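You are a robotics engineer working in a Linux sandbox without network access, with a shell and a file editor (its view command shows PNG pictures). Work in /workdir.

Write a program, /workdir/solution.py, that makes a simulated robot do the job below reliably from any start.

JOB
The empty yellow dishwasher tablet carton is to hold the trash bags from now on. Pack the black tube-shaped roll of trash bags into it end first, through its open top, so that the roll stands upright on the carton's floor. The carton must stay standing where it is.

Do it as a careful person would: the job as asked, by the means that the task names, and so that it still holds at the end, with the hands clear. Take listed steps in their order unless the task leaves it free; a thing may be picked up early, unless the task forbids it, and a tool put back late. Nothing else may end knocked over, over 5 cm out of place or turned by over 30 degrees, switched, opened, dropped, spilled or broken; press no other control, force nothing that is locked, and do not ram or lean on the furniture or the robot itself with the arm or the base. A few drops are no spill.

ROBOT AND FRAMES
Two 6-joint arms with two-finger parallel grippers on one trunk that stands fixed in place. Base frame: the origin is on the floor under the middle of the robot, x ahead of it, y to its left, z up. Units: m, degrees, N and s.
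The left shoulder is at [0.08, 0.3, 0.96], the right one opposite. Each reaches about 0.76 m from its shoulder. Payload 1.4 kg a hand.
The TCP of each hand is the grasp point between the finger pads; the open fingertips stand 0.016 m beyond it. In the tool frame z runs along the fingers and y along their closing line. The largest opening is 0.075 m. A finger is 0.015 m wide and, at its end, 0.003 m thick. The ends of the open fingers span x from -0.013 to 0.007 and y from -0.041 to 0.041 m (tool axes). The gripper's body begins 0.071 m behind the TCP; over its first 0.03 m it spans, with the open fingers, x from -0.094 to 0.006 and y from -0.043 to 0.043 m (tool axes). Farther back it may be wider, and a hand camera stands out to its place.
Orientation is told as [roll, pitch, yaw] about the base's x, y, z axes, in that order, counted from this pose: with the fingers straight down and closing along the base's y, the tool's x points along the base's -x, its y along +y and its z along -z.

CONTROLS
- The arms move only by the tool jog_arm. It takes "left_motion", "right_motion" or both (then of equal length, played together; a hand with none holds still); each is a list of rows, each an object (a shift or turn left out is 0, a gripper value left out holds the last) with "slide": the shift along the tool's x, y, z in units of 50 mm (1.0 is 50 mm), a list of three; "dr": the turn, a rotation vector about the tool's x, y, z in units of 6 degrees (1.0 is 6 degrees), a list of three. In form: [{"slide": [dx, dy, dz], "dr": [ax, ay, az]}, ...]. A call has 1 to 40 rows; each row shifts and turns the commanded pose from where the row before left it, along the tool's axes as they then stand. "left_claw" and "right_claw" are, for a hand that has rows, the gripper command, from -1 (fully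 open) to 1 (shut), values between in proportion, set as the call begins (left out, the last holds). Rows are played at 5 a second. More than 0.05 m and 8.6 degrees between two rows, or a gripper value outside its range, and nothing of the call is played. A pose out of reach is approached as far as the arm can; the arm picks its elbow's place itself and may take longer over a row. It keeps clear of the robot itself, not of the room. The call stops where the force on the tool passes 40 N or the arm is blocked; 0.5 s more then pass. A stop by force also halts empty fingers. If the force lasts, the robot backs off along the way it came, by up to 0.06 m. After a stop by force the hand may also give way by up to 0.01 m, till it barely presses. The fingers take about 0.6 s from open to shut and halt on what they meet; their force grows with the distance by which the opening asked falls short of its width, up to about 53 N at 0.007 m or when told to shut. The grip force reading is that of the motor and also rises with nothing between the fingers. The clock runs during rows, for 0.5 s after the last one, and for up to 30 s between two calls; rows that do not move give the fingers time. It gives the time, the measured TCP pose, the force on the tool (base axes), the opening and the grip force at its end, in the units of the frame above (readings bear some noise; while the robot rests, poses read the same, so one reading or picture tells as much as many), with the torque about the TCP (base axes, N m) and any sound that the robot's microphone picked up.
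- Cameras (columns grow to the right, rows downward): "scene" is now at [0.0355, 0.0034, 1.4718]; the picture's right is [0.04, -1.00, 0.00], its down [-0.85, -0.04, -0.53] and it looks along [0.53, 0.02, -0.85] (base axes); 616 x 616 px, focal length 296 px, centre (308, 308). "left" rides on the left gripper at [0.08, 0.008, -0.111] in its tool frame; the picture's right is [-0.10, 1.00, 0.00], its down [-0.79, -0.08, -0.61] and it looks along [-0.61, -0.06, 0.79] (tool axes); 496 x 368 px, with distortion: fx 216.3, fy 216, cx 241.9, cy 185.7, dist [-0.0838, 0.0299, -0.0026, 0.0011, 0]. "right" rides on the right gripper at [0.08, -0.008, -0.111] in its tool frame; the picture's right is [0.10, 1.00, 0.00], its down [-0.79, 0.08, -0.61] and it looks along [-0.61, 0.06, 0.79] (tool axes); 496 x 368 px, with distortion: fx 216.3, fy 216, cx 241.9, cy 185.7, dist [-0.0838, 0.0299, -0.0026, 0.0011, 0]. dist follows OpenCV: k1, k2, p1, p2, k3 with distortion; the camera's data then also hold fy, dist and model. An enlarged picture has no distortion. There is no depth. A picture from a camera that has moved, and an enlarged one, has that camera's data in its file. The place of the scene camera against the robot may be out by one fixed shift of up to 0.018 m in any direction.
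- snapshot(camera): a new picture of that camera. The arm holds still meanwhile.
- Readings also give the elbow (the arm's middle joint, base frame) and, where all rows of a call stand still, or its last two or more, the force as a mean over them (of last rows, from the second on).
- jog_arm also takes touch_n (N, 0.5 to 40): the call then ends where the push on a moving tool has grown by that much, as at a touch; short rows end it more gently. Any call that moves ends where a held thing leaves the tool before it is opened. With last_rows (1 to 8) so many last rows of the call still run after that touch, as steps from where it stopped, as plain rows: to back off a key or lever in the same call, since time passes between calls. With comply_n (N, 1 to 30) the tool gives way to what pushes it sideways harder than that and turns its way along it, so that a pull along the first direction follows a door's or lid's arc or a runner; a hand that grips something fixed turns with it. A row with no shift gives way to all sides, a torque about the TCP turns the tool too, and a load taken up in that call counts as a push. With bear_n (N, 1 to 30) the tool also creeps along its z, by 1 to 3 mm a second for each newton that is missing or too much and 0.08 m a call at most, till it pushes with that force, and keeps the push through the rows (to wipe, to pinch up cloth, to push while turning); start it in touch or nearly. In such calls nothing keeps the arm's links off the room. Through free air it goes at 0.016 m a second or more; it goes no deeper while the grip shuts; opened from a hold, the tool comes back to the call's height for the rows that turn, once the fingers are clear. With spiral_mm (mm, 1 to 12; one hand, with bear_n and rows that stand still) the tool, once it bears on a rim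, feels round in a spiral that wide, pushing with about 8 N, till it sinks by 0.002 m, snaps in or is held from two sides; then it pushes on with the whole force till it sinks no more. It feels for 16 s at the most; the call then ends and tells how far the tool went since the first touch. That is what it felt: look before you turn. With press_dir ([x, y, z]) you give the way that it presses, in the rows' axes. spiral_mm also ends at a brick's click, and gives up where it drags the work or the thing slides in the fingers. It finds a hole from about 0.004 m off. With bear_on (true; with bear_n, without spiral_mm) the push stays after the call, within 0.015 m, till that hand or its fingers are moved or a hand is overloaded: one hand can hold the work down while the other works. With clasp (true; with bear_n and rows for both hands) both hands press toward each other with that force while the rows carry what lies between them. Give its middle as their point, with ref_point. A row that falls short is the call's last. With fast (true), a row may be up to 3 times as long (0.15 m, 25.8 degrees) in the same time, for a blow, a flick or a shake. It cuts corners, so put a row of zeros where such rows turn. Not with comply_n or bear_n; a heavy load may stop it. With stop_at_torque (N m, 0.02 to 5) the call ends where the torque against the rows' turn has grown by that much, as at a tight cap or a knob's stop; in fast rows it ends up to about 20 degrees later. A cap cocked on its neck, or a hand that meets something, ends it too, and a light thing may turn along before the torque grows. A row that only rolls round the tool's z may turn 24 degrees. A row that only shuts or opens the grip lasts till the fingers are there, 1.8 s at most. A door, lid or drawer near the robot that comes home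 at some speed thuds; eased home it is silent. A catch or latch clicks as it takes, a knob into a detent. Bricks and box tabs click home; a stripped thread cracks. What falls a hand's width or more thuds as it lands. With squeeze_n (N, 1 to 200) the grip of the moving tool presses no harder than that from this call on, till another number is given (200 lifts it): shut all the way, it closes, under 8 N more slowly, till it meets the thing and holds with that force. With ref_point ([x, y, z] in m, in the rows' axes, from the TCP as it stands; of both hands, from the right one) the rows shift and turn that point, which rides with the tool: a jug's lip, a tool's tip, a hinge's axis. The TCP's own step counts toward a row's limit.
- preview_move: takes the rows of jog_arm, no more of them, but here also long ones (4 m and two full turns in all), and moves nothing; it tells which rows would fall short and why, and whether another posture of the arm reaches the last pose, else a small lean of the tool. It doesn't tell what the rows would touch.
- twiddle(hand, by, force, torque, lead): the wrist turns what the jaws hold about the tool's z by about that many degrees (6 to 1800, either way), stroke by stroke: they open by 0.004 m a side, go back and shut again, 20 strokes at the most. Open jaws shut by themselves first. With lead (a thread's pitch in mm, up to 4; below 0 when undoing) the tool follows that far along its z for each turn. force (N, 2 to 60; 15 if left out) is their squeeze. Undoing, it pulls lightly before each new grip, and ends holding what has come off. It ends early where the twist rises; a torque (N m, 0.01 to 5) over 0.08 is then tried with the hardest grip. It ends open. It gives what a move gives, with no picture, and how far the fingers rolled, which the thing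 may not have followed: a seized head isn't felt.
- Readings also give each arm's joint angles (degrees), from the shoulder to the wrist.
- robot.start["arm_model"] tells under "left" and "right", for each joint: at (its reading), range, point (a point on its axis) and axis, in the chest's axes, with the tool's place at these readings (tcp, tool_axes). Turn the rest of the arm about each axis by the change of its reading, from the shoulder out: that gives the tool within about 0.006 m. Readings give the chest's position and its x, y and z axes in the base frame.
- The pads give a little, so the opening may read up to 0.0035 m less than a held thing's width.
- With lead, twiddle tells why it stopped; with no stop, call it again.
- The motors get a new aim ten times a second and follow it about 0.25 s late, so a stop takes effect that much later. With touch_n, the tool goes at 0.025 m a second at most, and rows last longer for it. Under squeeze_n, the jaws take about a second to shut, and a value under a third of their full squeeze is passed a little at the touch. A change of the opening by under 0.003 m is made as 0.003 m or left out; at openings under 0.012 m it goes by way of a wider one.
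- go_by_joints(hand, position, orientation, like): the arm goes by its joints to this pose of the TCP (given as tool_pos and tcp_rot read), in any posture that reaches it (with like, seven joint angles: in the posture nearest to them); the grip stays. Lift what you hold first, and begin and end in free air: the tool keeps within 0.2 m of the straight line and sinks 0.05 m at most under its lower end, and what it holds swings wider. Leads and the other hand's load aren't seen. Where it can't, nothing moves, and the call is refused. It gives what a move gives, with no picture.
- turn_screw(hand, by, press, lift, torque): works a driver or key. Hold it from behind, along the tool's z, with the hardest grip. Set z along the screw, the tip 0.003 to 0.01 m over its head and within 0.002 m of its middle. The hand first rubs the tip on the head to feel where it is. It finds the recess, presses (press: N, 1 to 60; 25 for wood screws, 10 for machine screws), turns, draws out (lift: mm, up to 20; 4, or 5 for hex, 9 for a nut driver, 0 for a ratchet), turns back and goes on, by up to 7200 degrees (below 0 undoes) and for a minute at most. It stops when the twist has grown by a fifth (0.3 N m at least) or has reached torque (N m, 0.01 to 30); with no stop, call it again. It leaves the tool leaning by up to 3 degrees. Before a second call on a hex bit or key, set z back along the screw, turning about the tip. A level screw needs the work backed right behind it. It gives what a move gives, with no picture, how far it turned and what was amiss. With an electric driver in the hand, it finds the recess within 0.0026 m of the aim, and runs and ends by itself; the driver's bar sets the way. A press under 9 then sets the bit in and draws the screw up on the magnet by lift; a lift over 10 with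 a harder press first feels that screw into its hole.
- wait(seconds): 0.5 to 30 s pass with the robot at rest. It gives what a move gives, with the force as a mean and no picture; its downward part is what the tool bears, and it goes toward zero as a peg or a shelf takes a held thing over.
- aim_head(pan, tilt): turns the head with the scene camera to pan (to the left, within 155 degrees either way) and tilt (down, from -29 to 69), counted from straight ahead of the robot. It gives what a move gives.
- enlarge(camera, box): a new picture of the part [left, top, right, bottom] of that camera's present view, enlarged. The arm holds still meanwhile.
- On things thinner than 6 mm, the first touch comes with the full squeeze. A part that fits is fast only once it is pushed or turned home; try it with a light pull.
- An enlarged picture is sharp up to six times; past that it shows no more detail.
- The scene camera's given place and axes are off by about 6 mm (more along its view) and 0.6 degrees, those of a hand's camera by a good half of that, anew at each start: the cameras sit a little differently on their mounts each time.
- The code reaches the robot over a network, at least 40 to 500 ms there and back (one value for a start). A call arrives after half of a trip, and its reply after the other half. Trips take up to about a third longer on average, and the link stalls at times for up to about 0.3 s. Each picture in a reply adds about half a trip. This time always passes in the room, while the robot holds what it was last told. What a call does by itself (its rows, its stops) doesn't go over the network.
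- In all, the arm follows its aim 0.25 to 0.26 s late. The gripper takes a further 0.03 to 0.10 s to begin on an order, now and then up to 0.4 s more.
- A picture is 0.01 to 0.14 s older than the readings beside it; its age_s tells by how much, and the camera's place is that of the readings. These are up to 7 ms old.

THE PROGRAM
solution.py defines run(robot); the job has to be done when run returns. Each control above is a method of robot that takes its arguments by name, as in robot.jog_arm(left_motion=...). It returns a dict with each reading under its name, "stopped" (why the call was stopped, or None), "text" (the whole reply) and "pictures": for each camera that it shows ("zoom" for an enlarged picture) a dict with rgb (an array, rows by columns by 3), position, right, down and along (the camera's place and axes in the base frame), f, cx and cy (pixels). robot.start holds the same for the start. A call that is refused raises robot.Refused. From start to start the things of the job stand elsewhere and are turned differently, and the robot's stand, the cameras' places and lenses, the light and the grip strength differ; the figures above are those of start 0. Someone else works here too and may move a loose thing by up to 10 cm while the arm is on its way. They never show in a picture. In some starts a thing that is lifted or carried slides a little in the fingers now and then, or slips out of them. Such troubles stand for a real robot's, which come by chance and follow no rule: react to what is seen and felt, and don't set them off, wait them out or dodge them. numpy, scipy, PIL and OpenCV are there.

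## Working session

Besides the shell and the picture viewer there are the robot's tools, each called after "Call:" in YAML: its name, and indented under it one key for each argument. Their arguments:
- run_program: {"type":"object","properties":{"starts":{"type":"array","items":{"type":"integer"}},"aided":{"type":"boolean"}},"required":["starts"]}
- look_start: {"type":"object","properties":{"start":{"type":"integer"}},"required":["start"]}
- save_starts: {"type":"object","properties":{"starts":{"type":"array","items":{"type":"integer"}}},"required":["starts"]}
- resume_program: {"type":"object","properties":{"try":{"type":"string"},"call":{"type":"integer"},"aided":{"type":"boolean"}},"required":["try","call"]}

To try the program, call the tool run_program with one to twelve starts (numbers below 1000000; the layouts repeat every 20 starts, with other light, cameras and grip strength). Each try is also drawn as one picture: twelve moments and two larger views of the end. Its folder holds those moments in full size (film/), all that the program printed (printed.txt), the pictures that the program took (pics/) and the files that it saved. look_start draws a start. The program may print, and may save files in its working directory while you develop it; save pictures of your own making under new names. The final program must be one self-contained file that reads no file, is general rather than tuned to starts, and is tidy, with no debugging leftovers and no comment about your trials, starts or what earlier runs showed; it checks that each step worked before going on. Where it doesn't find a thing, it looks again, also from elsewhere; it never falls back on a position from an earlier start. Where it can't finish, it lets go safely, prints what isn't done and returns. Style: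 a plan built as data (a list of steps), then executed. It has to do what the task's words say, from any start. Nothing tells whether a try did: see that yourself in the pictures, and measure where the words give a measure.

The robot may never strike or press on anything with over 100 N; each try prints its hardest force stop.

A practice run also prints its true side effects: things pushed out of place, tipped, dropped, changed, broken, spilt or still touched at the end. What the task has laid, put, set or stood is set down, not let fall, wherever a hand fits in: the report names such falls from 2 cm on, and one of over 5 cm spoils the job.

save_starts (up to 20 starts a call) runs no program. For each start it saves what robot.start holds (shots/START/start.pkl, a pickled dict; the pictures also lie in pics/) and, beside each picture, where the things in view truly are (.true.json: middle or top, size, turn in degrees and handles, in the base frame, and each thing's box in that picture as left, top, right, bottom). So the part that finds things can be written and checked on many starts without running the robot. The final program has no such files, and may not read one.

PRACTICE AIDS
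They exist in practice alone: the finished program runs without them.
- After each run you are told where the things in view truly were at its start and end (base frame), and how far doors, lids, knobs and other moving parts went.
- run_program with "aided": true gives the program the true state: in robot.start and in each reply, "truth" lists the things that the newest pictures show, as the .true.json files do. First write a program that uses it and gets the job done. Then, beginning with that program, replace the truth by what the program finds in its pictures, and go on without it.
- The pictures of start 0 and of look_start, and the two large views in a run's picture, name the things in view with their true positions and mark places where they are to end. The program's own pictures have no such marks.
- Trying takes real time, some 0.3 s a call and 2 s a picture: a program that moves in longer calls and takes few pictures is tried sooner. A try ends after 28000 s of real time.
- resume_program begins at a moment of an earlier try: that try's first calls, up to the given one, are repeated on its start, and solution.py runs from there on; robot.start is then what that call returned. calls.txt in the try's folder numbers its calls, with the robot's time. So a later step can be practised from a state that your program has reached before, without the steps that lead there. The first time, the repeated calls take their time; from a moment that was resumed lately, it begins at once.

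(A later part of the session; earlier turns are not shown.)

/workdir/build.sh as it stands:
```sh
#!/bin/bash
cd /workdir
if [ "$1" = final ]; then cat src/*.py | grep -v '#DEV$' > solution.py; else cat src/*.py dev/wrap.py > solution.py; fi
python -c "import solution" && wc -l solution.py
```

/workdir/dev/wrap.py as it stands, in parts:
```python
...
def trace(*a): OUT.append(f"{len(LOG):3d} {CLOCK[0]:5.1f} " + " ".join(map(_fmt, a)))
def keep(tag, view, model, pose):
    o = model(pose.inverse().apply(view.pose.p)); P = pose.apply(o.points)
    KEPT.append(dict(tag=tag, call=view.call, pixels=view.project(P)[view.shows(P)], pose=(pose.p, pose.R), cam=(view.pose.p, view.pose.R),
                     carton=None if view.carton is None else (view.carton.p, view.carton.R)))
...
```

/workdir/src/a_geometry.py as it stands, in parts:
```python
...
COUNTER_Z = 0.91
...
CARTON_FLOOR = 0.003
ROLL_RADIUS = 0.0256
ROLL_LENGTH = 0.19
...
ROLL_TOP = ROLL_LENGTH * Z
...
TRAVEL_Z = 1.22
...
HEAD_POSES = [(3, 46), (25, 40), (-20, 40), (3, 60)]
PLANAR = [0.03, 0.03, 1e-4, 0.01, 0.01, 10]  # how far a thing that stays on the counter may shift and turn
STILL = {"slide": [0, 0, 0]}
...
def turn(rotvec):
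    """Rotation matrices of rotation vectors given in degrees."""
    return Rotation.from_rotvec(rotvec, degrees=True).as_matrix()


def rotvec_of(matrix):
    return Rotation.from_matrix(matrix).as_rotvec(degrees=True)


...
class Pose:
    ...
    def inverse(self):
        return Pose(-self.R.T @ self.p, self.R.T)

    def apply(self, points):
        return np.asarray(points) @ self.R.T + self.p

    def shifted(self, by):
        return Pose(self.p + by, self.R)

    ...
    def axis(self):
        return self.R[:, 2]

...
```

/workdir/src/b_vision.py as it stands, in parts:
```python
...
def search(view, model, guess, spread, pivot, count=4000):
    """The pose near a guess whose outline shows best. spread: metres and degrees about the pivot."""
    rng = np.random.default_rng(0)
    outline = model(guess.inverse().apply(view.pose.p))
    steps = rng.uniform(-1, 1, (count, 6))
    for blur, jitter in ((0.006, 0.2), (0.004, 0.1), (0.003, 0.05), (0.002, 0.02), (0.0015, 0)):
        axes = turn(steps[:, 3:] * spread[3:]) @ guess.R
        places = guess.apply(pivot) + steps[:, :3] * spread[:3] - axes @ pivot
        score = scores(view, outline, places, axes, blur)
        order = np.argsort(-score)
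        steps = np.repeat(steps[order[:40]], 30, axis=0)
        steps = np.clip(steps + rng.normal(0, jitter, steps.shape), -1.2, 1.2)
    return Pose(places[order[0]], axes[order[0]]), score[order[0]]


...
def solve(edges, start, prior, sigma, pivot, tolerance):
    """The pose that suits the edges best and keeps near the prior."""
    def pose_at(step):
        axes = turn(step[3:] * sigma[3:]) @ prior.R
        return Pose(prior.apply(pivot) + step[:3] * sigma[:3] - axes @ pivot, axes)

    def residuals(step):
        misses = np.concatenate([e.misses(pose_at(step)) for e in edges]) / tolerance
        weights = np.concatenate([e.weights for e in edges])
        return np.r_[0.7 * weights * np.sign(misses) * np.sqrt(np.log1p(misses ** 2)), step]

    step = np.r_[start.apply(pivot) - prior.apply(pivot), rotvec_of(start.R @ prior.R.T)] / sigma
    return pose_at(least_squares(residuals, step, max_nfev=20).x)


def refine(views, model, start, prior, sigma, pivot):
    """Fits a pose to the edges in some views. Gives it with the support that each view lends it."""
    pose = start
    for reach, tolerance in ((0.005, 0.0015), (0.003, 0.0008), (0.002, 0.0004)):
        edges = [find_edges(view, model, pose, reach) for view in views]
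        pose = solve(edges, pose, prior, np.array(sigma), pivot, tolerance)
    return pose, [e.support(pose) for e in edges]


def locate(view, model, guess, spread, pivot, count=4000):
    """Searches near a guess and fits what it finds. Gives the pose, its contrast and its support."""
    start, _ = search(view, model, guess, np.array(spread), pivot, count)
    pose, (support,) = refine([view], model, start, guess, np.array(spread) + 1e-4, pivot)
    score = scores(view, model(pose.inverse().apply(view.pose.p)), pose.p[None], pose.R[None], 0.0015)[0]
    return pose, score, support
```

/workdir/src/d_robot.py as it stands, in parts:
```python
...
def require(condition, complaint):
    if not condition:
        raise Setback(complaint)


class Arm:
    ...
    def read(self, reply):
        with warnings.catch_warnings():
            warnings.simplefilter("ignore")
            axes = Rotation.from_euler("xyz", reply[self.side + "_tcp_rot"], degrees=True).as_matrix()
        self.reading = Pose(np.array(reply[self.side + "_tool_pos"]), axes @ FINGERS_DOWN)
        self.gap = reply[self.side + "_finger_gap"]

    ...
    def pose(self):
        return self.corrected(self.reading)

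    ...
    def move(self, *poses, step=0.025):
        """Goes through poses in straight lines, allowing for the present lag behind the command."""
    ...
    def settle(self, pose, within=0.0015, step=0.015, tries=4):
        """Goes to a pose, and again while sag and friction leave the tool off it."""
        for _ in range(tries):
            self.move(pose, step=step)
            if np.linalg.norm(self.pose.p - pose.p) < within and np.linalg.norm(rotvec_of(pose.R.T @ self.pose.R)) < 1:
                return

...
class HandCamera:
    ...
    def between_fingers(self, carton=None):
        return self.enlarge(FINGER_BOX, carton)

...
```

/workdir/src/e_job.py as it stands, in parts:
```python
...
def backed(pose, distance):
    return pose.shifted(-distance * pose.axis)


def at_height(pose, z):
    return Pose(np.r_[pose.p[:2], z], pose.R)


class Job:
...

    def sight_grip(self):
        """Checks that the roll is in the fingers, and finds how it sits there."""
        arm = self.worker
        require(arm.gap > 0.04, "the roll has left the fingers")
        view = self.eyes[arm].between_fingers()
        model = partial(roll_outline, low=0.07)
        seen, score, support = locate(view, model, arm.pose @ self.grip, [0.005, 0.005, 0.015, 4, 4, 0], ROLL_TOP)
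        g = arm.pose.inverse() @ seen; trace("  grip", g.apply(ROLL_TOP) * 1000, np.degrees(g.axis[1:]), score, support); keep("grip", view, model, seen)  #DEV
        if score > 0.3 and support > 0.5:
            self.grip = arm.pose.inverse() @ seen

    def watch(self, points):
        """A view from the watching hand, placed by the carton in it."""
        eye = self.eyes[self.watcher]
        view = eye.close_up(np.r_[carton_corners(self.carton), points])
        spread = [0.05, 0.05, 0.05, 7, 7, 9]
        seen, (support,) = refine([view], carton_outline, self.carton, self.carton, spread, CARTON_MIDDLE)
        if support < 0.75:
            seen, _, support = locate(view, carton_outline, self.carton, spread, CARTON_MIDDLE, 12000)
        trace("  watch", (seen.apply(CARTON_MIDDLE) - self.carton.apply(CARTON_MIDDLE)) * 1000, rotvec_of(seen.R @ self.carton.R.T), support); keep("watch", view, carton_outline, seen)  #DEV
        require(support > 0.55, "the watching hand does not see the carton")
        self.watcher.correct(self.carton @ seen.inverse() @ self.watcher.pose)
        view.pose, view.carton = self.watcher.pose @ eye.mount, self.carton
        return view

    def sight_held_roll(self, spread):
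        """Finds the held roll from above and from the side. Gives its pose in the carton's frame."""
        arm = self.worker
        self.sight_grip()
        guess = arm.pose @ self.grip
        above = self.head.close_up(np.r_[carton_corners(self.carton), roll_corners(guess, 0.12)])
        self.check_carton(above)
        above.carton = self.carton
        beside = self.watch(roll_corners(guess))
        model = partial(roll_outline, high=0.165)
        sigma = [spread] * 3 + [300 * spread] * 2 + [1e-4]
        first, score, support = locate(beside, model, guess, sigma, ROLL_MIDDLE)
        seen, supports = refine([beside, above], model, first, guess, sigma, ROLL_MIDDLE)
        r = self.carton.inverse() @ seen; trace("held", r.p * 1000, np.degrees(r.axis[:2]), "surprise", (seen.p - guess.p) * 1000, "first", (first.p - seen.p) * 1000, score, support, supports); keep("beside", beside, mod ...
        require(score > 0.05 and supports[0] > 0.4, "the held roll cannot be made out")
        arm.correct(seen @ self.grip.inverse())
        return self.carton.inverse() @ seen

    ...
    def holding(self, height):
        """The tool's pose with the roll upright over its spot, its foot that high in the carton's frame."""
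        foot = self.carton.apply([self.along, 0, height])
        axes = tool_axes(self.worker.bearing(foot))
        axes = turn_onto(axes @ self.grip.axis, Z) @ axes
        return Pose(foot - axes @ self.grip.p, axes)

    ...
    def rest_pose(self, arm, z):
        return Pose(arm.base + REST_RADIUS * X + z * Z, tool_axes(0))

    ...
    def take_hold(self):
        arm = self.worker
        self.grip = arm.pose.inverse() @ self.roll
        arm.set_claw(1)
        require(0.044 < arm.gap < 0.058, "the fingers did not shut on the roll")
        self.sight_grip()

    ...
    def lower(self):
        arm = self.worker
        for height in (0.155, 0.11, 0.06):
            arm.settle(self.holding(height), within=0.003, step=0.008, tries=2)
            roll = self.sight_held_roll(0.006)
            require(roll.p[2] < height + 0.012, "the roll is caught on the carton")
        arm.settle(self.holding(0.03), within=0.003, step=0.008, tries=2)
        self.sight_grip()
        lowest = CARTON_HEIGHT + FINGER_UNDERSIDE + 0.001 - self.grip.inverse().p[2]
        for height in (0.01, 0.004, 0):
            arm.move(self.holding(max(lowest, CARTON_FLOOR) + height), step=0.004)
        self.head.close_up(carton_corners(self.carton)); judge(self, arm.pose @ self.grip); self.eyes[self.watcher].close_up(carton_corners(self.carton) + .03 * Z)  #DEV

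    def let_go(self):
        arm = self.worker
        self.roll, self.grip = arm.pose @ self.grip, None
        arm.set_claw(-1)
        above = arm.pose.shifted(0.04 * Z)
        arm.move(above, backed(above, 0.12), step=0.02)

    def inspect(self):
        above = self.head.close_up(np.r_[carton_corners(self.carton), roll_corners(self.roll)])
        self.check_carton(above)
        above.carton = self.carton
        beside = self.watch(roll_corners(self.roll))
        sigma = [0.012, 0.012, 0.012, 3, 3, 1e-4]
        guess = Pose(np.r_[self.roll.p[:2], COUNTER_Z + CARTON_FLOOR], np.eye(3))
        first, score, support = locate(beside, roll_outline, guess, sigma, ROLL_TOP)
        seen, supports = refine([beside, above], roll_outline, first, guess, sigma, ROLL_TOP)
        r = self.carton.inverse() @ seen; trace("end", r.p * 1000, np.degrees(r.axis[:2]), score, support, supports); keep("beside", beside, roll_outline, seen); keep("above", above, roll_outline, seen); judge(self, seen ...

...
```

View /tmp/a.png

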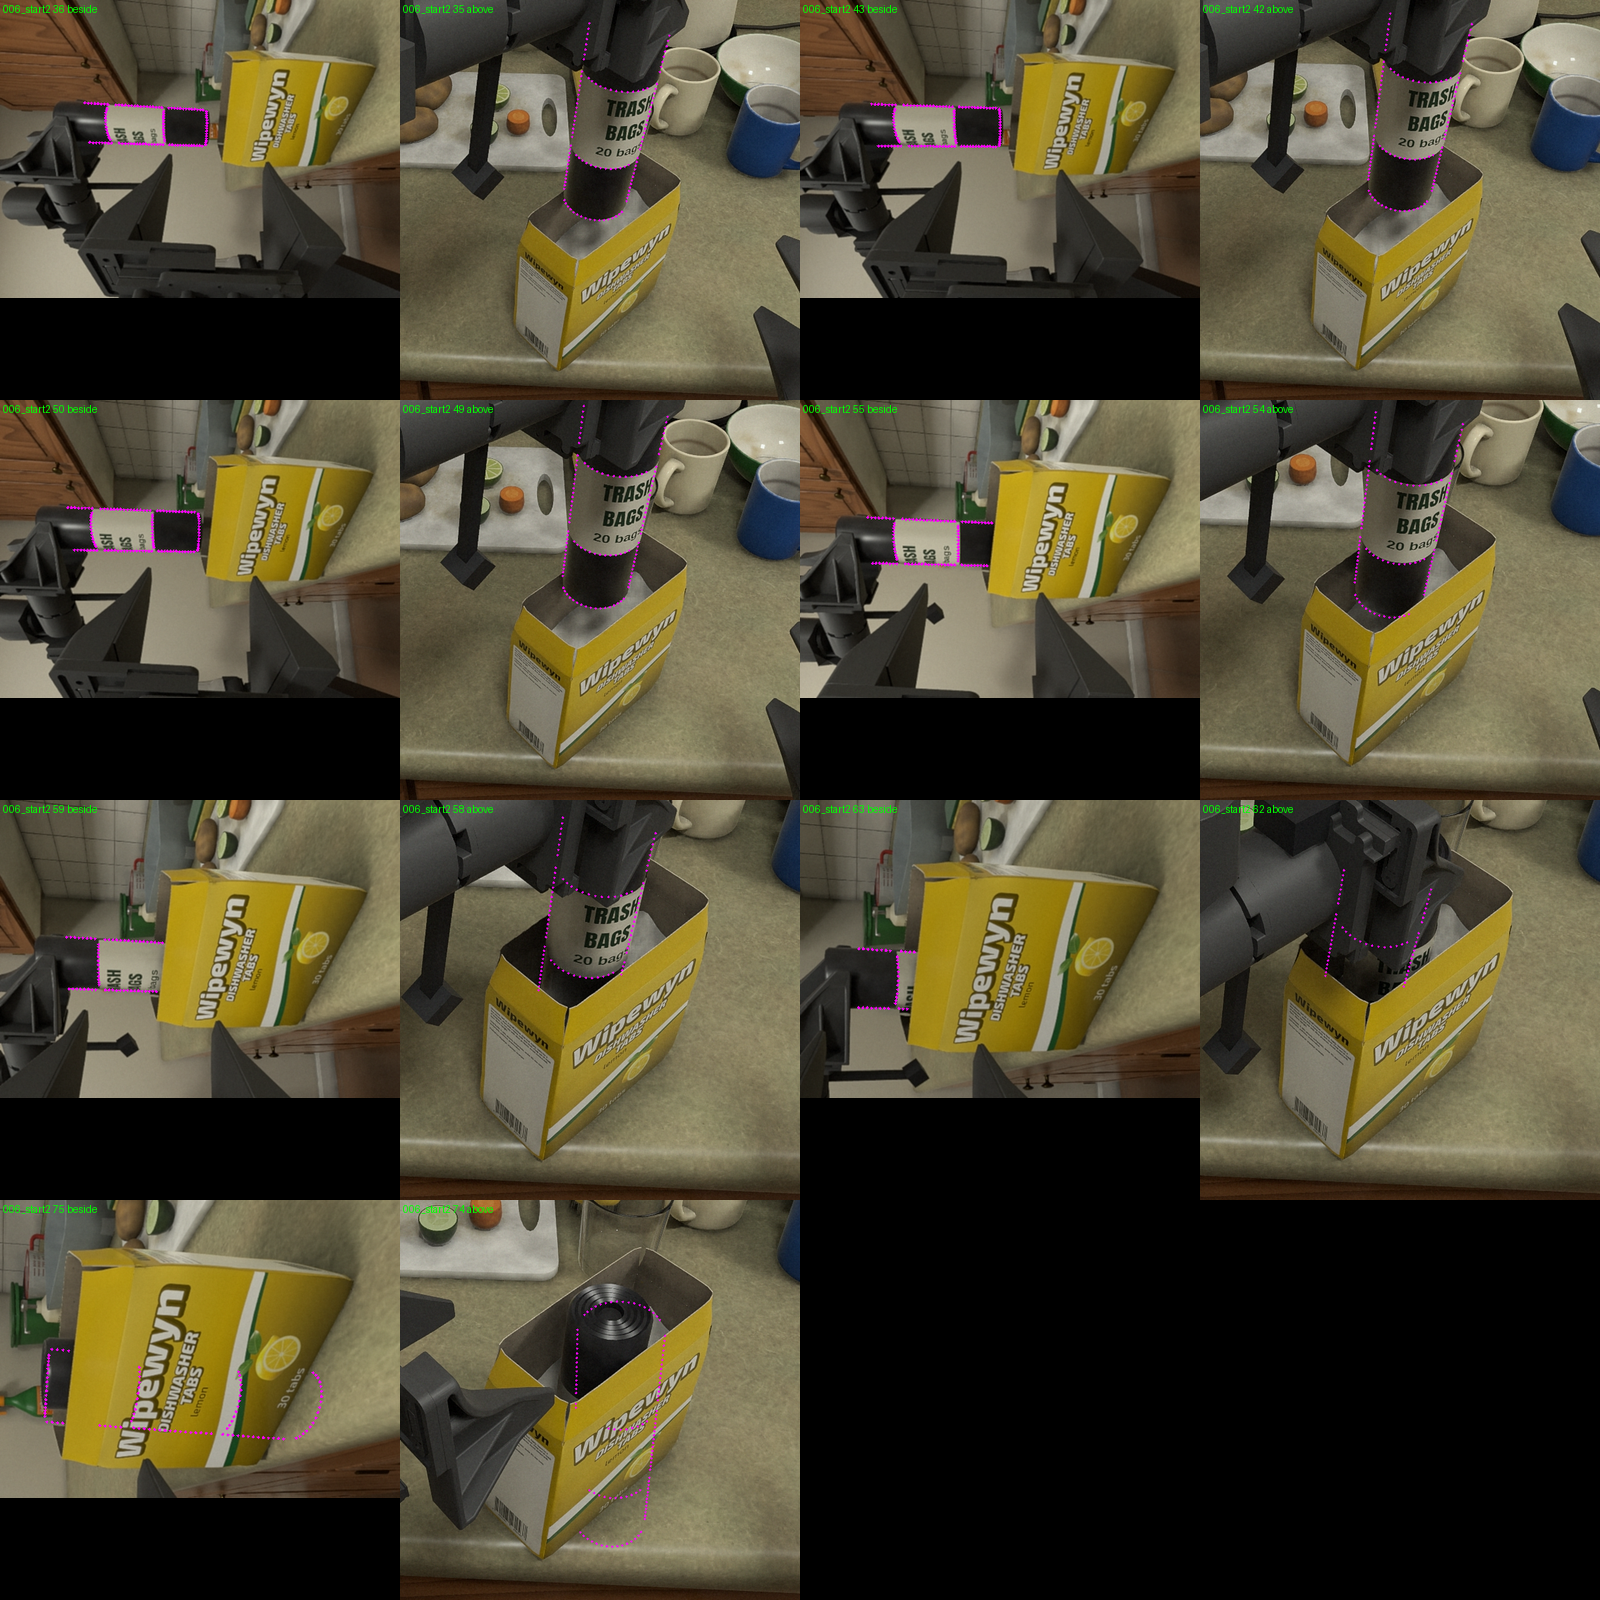

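```bash
cd /workdir && grep -v " move \[" runs/006_start46/out.txt | cut -c1-190; python dev/kept.py 400 4 006_start2:grip,ahead 006_start46:grip
```

```text
  0   0.0 == raise_hands
  4  11.9 == find_carton
  7  13.1 carton [530.4  58.1 905.8] 0.43 0.76 0.93
  7  13.1 == find_roll
  9  13.1 roll [504.8 302.4 906.5] 0.55 0.64 0.69
  9  13.1       TRUE mid [-233.9  -72.7   95. ] error [-0.8  2.4 -3.5] tilt 0 0.55 box [0.54 0.06 1.00] 0
  9  13.1 == choose_hands
  9  13.1 hands left 0.28 -0.00
  9  13.1 == post_watcher
 11  19.9   watch [-5.7 -6.9 25.5] [ 1.1 -3.7  3.2] 0.95
 11  19.9 == approach
 14  23.1 roll [504.4 302.8 906.6] 0.61 0.64 0.58
 14  23.1       TRUE mid [-233.9  -72.7   95. ] error [-0.9  2.1 -3.4] tilt 0 0.61 box [0.54 0.06 1.00] 0
 17  27.2 fingers [-0.5 -2.2 -2. ] 0.61 0.98
 18  27.2 ahead [-34.5  -1.4 123.1] [ 5.3 -0.7 11.9] [ 5.6 -1.1 -0. ] 0.49 0.79
 20  29.4 ahead [-20.3  -4.5  56.6] [ 1.7 -4.4  0.8] [ 0.3 -0.1 -0. ] 0.59 0.92
 22  31.9 ahead [-14.8   0.1  -5.4] [-2.1 -0.4 -0.6] [-0.9  0.7 -0. ] 0.64 0.82
 27  36.2 ahead [-14.2   2.4  -2.6] [-0.3  1.8 -0.6] [-0.   0.7 -0. ] 0.66 0.81
 27  36.2 == take_hold
 29  38.5   grip [-14.7  -0.3  -2.5] [-1.2  0.1] 0.51 0.89
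 29  38.5 == lift
 32  42.9   grip [-15.3  -0.3  -2.2] [-1.1 -0.4] 0.49 0.86
 32  42.9 == carry
 33  42.9   carton moved [ 0. -0.  0.] 0.94
 36  48.7 == line_up
 37  48.7   grip [-4.   0.5 -3.4] [-0.3  1.9] 0.66 0.89
 38  48.7   carton moved [-0.   0.2 -0. ] 0.84
 39  48.7   watch [ 0.6 -0.3 -0.7] [-0.4  0.3 -0.6] 0.86
 39  48.7 held [ -3.9 -10.9 188.9] [0.7 1.6] surprise [-0.9 -1.2 -1. ] first [-1.1 -3.4 -1.2] 0.77 0.77 [0.67 0.77]
 39  48.7       TRUE mid [ -3.5  -8.7 284. ] error [ 0.9  0.5 -0.2] tilt 2 1.74 box [0.54 0.06 1.00] 0
 44  53.8   grip [-3.8  0.5 -3.5] [-0.3  2. ] 0.65 0.85
 45  53.8   carton moved [ 0.  -0.1 -0. ] 0.84
 46  53.8   watch [ 0.1 -0.3  0.1] [ 0.1  0.  -0.1] 0.91
 46  53.8 held [ -2.1  -1.9 192.3] [0.1 0.1] surprise [-0.5 -1.6  0.1] first [-0.7 -2.3 -0.9] 0.78 0.78 [0.70 0.72]
 46  53.8       TRUE mid [ -3.8  -1.7 288. ] error [ 1.8 -0.  -0.7] tilt 0 0.13 box [0.54 0.06 1.00] 0
 51  58.7   grip [-3.8  0.5 -3.5] [-0.3  2. ] 0.65 0.85
 52  58.7   carton moved [ 0.  0. -0.] 0.84
 53  58.7   watch [-0.   0.7 -0.6] [-0.2  0.   0.1] 0.86
 53  58.7 held [ -3.9  -1.4 182.2] [-0.3  0.5] surprise [ 0.3 -0.  -0.1] first [-0.5 -1.6 -0.3] 0.75 0.71 [0.68 0.79]
 53  58.7       TRUE mid [ -5.9  -1.  277. ] error [1.5 0.5 0.2] tilt 1 0.59 box [0.54 0.06 1.00] 0
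 53  58.7 == lower
 56  62.4   grip [-3.8  0.5 -3.5] [-0.3  2.1] 0.66 0.85
 57  62.4   carton moved [-0.  0. -0.] 0.90
 58  62.4   watch [ 0.2 -0.2  0.2] [ 0.1 -0.1 -0.2] 0.84
 58  62.4 held [ -3.4   0.  152.8] [-0.8  0.1] surprise [-0.4  0.  -0.4] first [0.7 2.1 0.3] 0.63 0.74 [0.78 0.68]
 58  62.4       TRUE mid [ -6.1  -0.1 248. ] error [ 1.4  0.2 -0.2] tilt 1 0.82 box [0.54 0.06 1.00] 0
 61  66.4   grip [-3.8  0.5 -3.4] [-0.3  2.1] 0.67 0.89
 62  66.4   carton moved [0.  0.1 0. ] 0.90
 63  66.4   watch [-0.3  0.1 -0. ] [ 0.1 -0.   0.3] 0.86
 63  66.4 held [ -7.6  -1.4 111.1] [ 0.3 -0.3] surprise [0.9 1.5 0.3] first [-1.  -2.9 -0.5] 0.52 0.95 [0.93 0.62]
 63  66.4       TRUE mid [ -8.7  -2.5 206. ] error [1.5 0.6 0.1] tilt 1 0.39 box [0.54 0.06 1.00] 0
 65  69.6   grip [-3.4  0.5 -3.6] [-0.4  2.5] 0.61 0.77
 66  69.6   carton moved [-0.1 -0.3 -0. ] 0.76
 67  69.6   watch [0.2 0.  0.3] [ 0.2 -0.1 -0.2] 0.90
 67  69.6 held [-4.8 -2.8 61. ] [-0.1  0.6] surprise [-1.6 -0.7  0.4] first [ 1.3  4.  -0.5] 0.28 0.87 [0.90 0.68]
 67  69.6       TRUE mid [ -5.9  -1.  156. ] error [ 0.9 -0.8  0. ] tilt 1 0.58 box [0.54 0.06 1.00] 0
 70  73.2   grip [-1.3  0.4 -6. ] [-0.7  0.9] 0.27 0.37
 74  77.7       TRUE mid [-4.9 -0.9 99. ] error [0.5 1.4 0.7] tilt 1 0.33 box [0.54 0.06 1.00] 0
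 75  77.7 == let_go
 77  82.0 == inspect
 78  82.0   carton moved [0.1 0.5 0. ] 0.71
 79  82.0   watch [-0.  -0.2 -0.3] [-0.2  0.  -0.1] 0.93
 79  82.0 end [-9.1 -1.4  1.2] [1.2 1.2] 0.13 0.81 [0.77 0.90]
 79  82.0       TRUE mid [-6.4  1.9 98. ] error [-0.8 -1.3 -1.9] tilt 0 1.67 box [0.54 0.06 1.00] 0
 79  82.0 == withdraw
```

View /tmp/a.png

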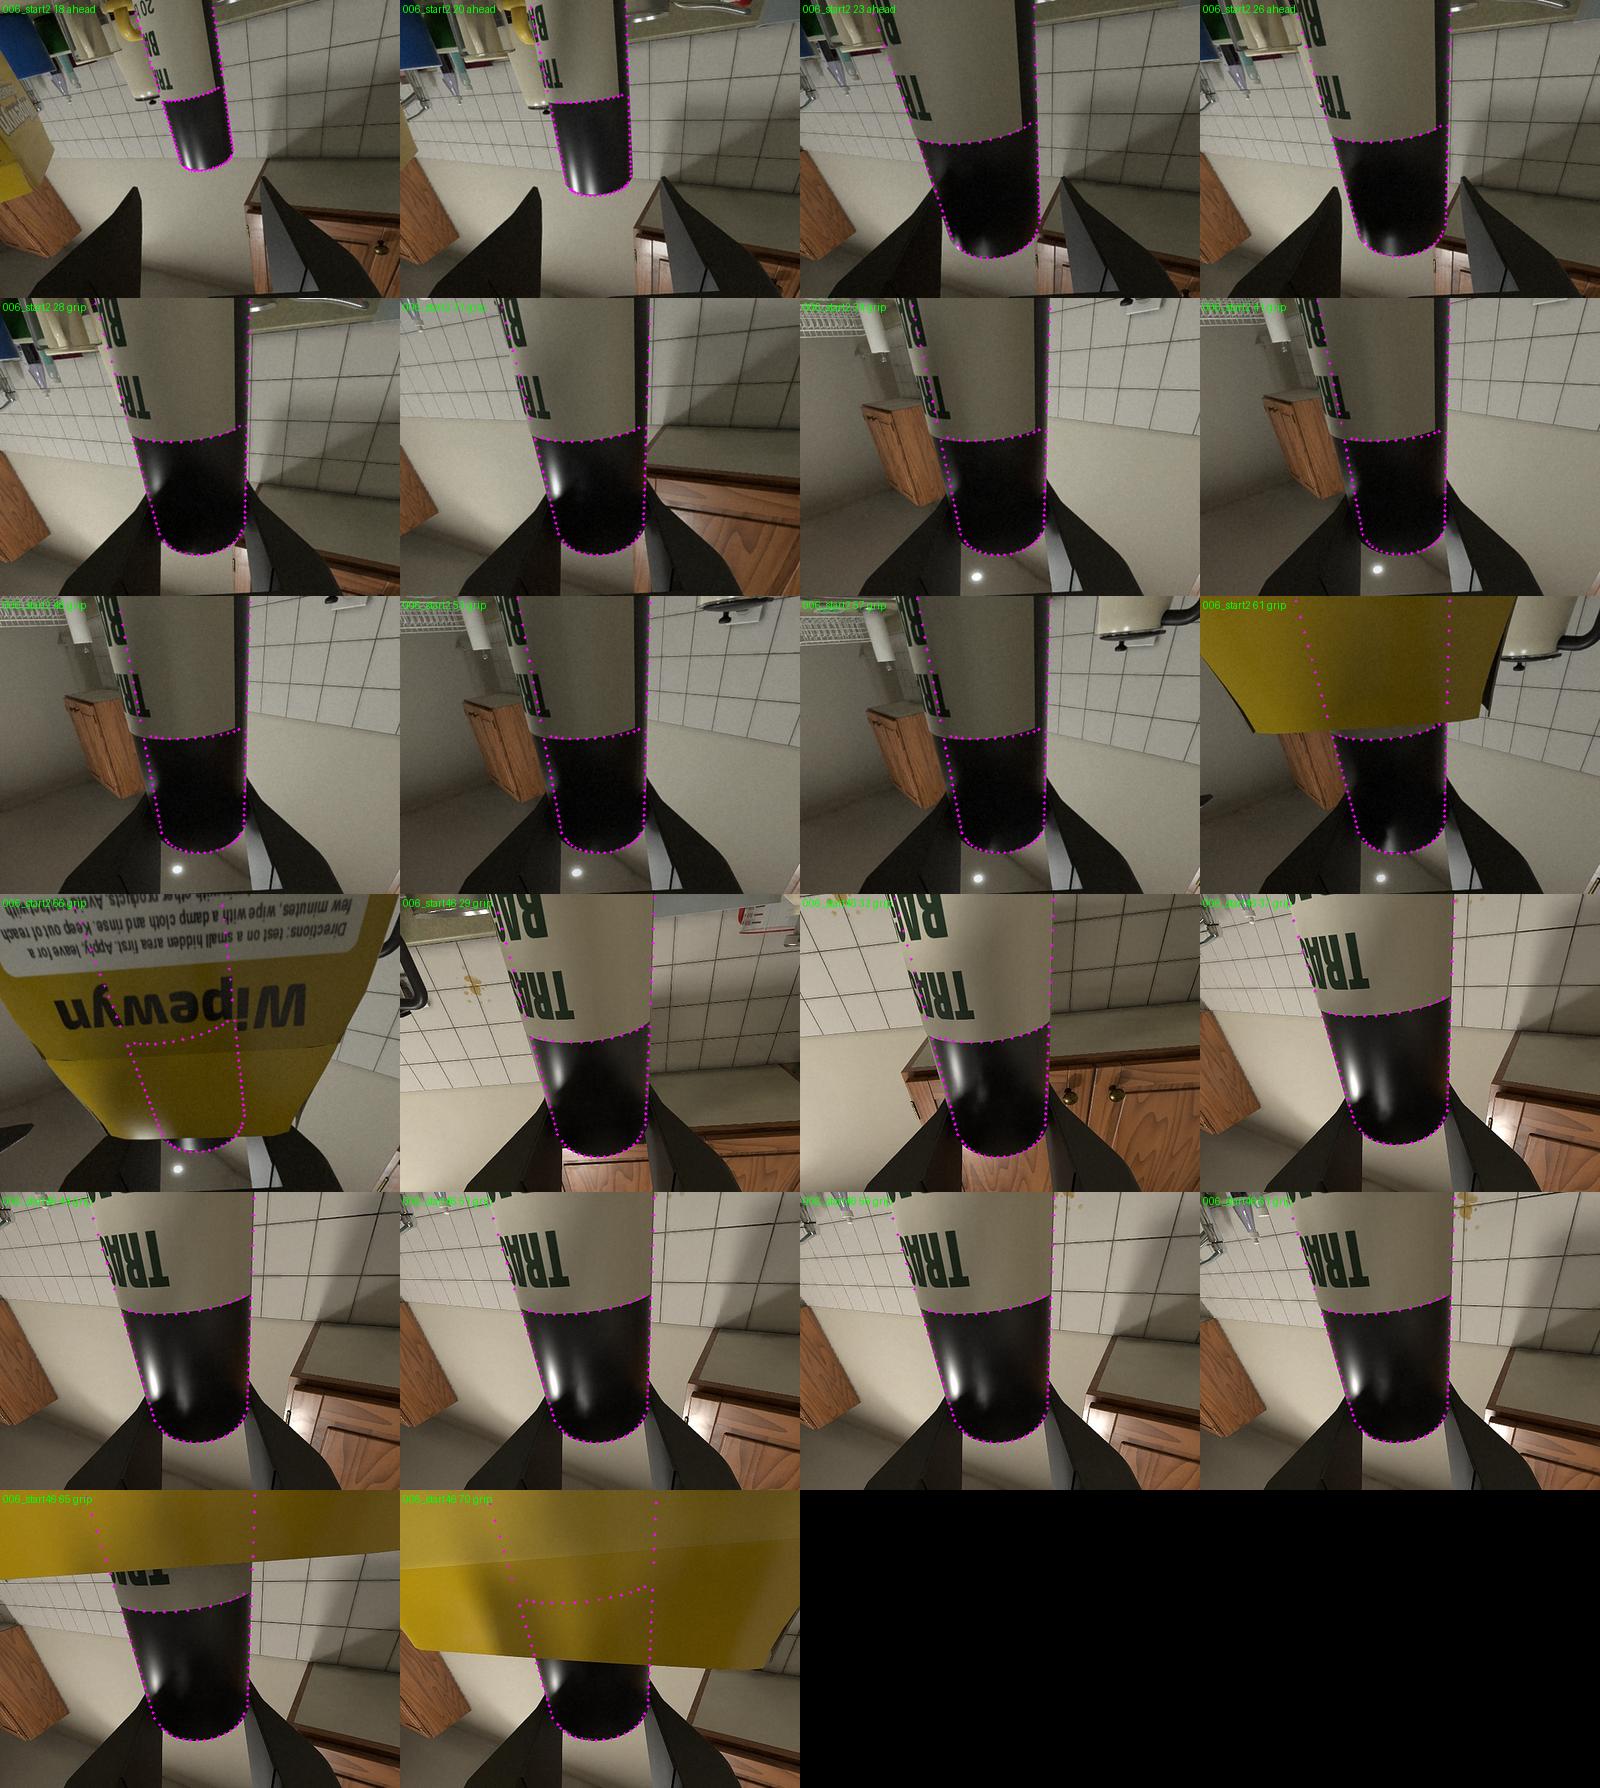

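```bash
cd /workdir && python - <<'EOF'
s=open('src/b_vision.py').read()
s=s.replace('''        axes = turn(steps[:, 3:] * spread[3:]) @ guess.R
        places = guess.apply(pivot) + steps[:, :3] * spread[:3] - axes @ pivot
''','''        axes = guess.R @ turn(steps[:, 3:] * spread[3:])
        places = guess.apply(pivot + steps[:, :3] * spread[:3]) - axes @ pivot
''')
s=s.replace('''        axes = turn(step[3:] * sigma[3:]) @ prior.R
        return Pose(prior.apply(pivot) + step[:3] * sigma[:3] - axes @ pivot, axes)
''','''        axes = prior.R @ turn(step[3:] * sigma[3:])
        return Pose(prior.apply(pivot + step[:3] * sigma[:3]) - axes @ pivot, axes)
''')
s=s.replace('''    step = np.r_[start.apply(pivot) - prior.apply(pivot), rotvec_of(start.R @ prior.R.T)] / sigma
''','''    off = prior.inverse() @ start
    step = np.r_[off.apply(pivot) - pivot, rotvec_of(off.R)] / sigma
''')
s=s.replace("spread: metres and degrees about the pivot.","spread: along and about its axes at the pivot, in m and degrees.")
s=s.replace("np.array(sigma), pivot, tolerance)","np.array(sigma) + 1e-5, pivot, tolerance)").replace("np.array(spread) + 1e-4","spread")
open('src/b_vision.py','w').write(s)

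s=open('src/e_job.py').read()
old=s[s.index("    def sight_grip(self):"):s.index("    def watch(self")]
new='''    def sight_grip(self, spread=(0, 0, 0.02, 0, 0, 0)):
        """Checks that the roll is in the fingers, and finds how far it has slid there."""
        arm = self.worker
        require(arm.gap > 0.04, "the roll has left the fingers")
        view = self.eyes[arm].between_fingers(self.carton)
        model = partial(roll_outline, low=0.07)
        seen, score, support = locate(view, model, arm.pose @ self.grip, spread, ROLL_TOP, 1000)
        g = arm.pose.inverse() @ seen; trace("  grip", g.apply(ROLL_TOP) * 1000, np.degrees(g.axis[1:]), score, support); keep("grip", view, model, seen)  #DEV
        if support > 0.45:
            self.grip = arm.pose.inverse() @ seen

'''
s=s.replace(old,new)
s=s.replace('''did not shut on the roll")
        self.sight_grip()''','''did not shut on the roll")
        self.sight_grip((0.004, 0.004, 0.004, 2, 2, 0))''')
s=s.replace("for height in (0.155, 0.11, 0.06):","for height in (0.155, 0.11):")
s=s.replace("arm.settle(self.holding(0.03), within=0.003, step=0.008, tries=2)","arm.settle(self.holding(0.04), within=0.003, step=0.008, tries=2)")
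s=s.replace('''arm.move(above, backed(above, 0.12), step=0.02)''','''arm.move(above, backed(above, 0.08), step=0.02)
        arm.move(at_height(arm.pose, TRAVEL_Z), self.rest_pose(arm, TRAVEL_Z), step=0.03)''')
s=s.replace('''        sigma = [0.012, 0.012, 0.012, 3, 3, 1e-4]
        guess = Pose(np.r_[self.roll.p[:2], COUNTER_Z + CARTON_FLOOR], np.eye(3))
        first, score, support = locate(beside, roll_outline, guess, sigma, ROLL_TOP)
''','''        sigma = [0.045, 0.007, 0.003, 0.5, 0.5, 0]
        guess = self.carton.shifted(CARTON_FLOOR * Z)
        first, score, support = locate(above, roll_outline, guess, sigma, ROLL_TOP)
''')
s=s.replace("[300 * spread] * 2 + [1e-4]","[300 * spread] * 2 + [0]")
open('src/e_job.py','w').write(s)
g=open('src/a_geometry.py').read()
g=g.replace("PLANAR = [0.03, 0.03, 1e-4, 0.01, 0.01, 10]","PLANAR = [0.03, 0.03, 0, 0, 0, 10]").replace("ROLL_RADIUS = 0.0256","ROLL_RADIUS = 0.0258")
open('src/a_geometry.py','w').write(g)
EOF
./build.sh
```

```text
918 solution.py
```

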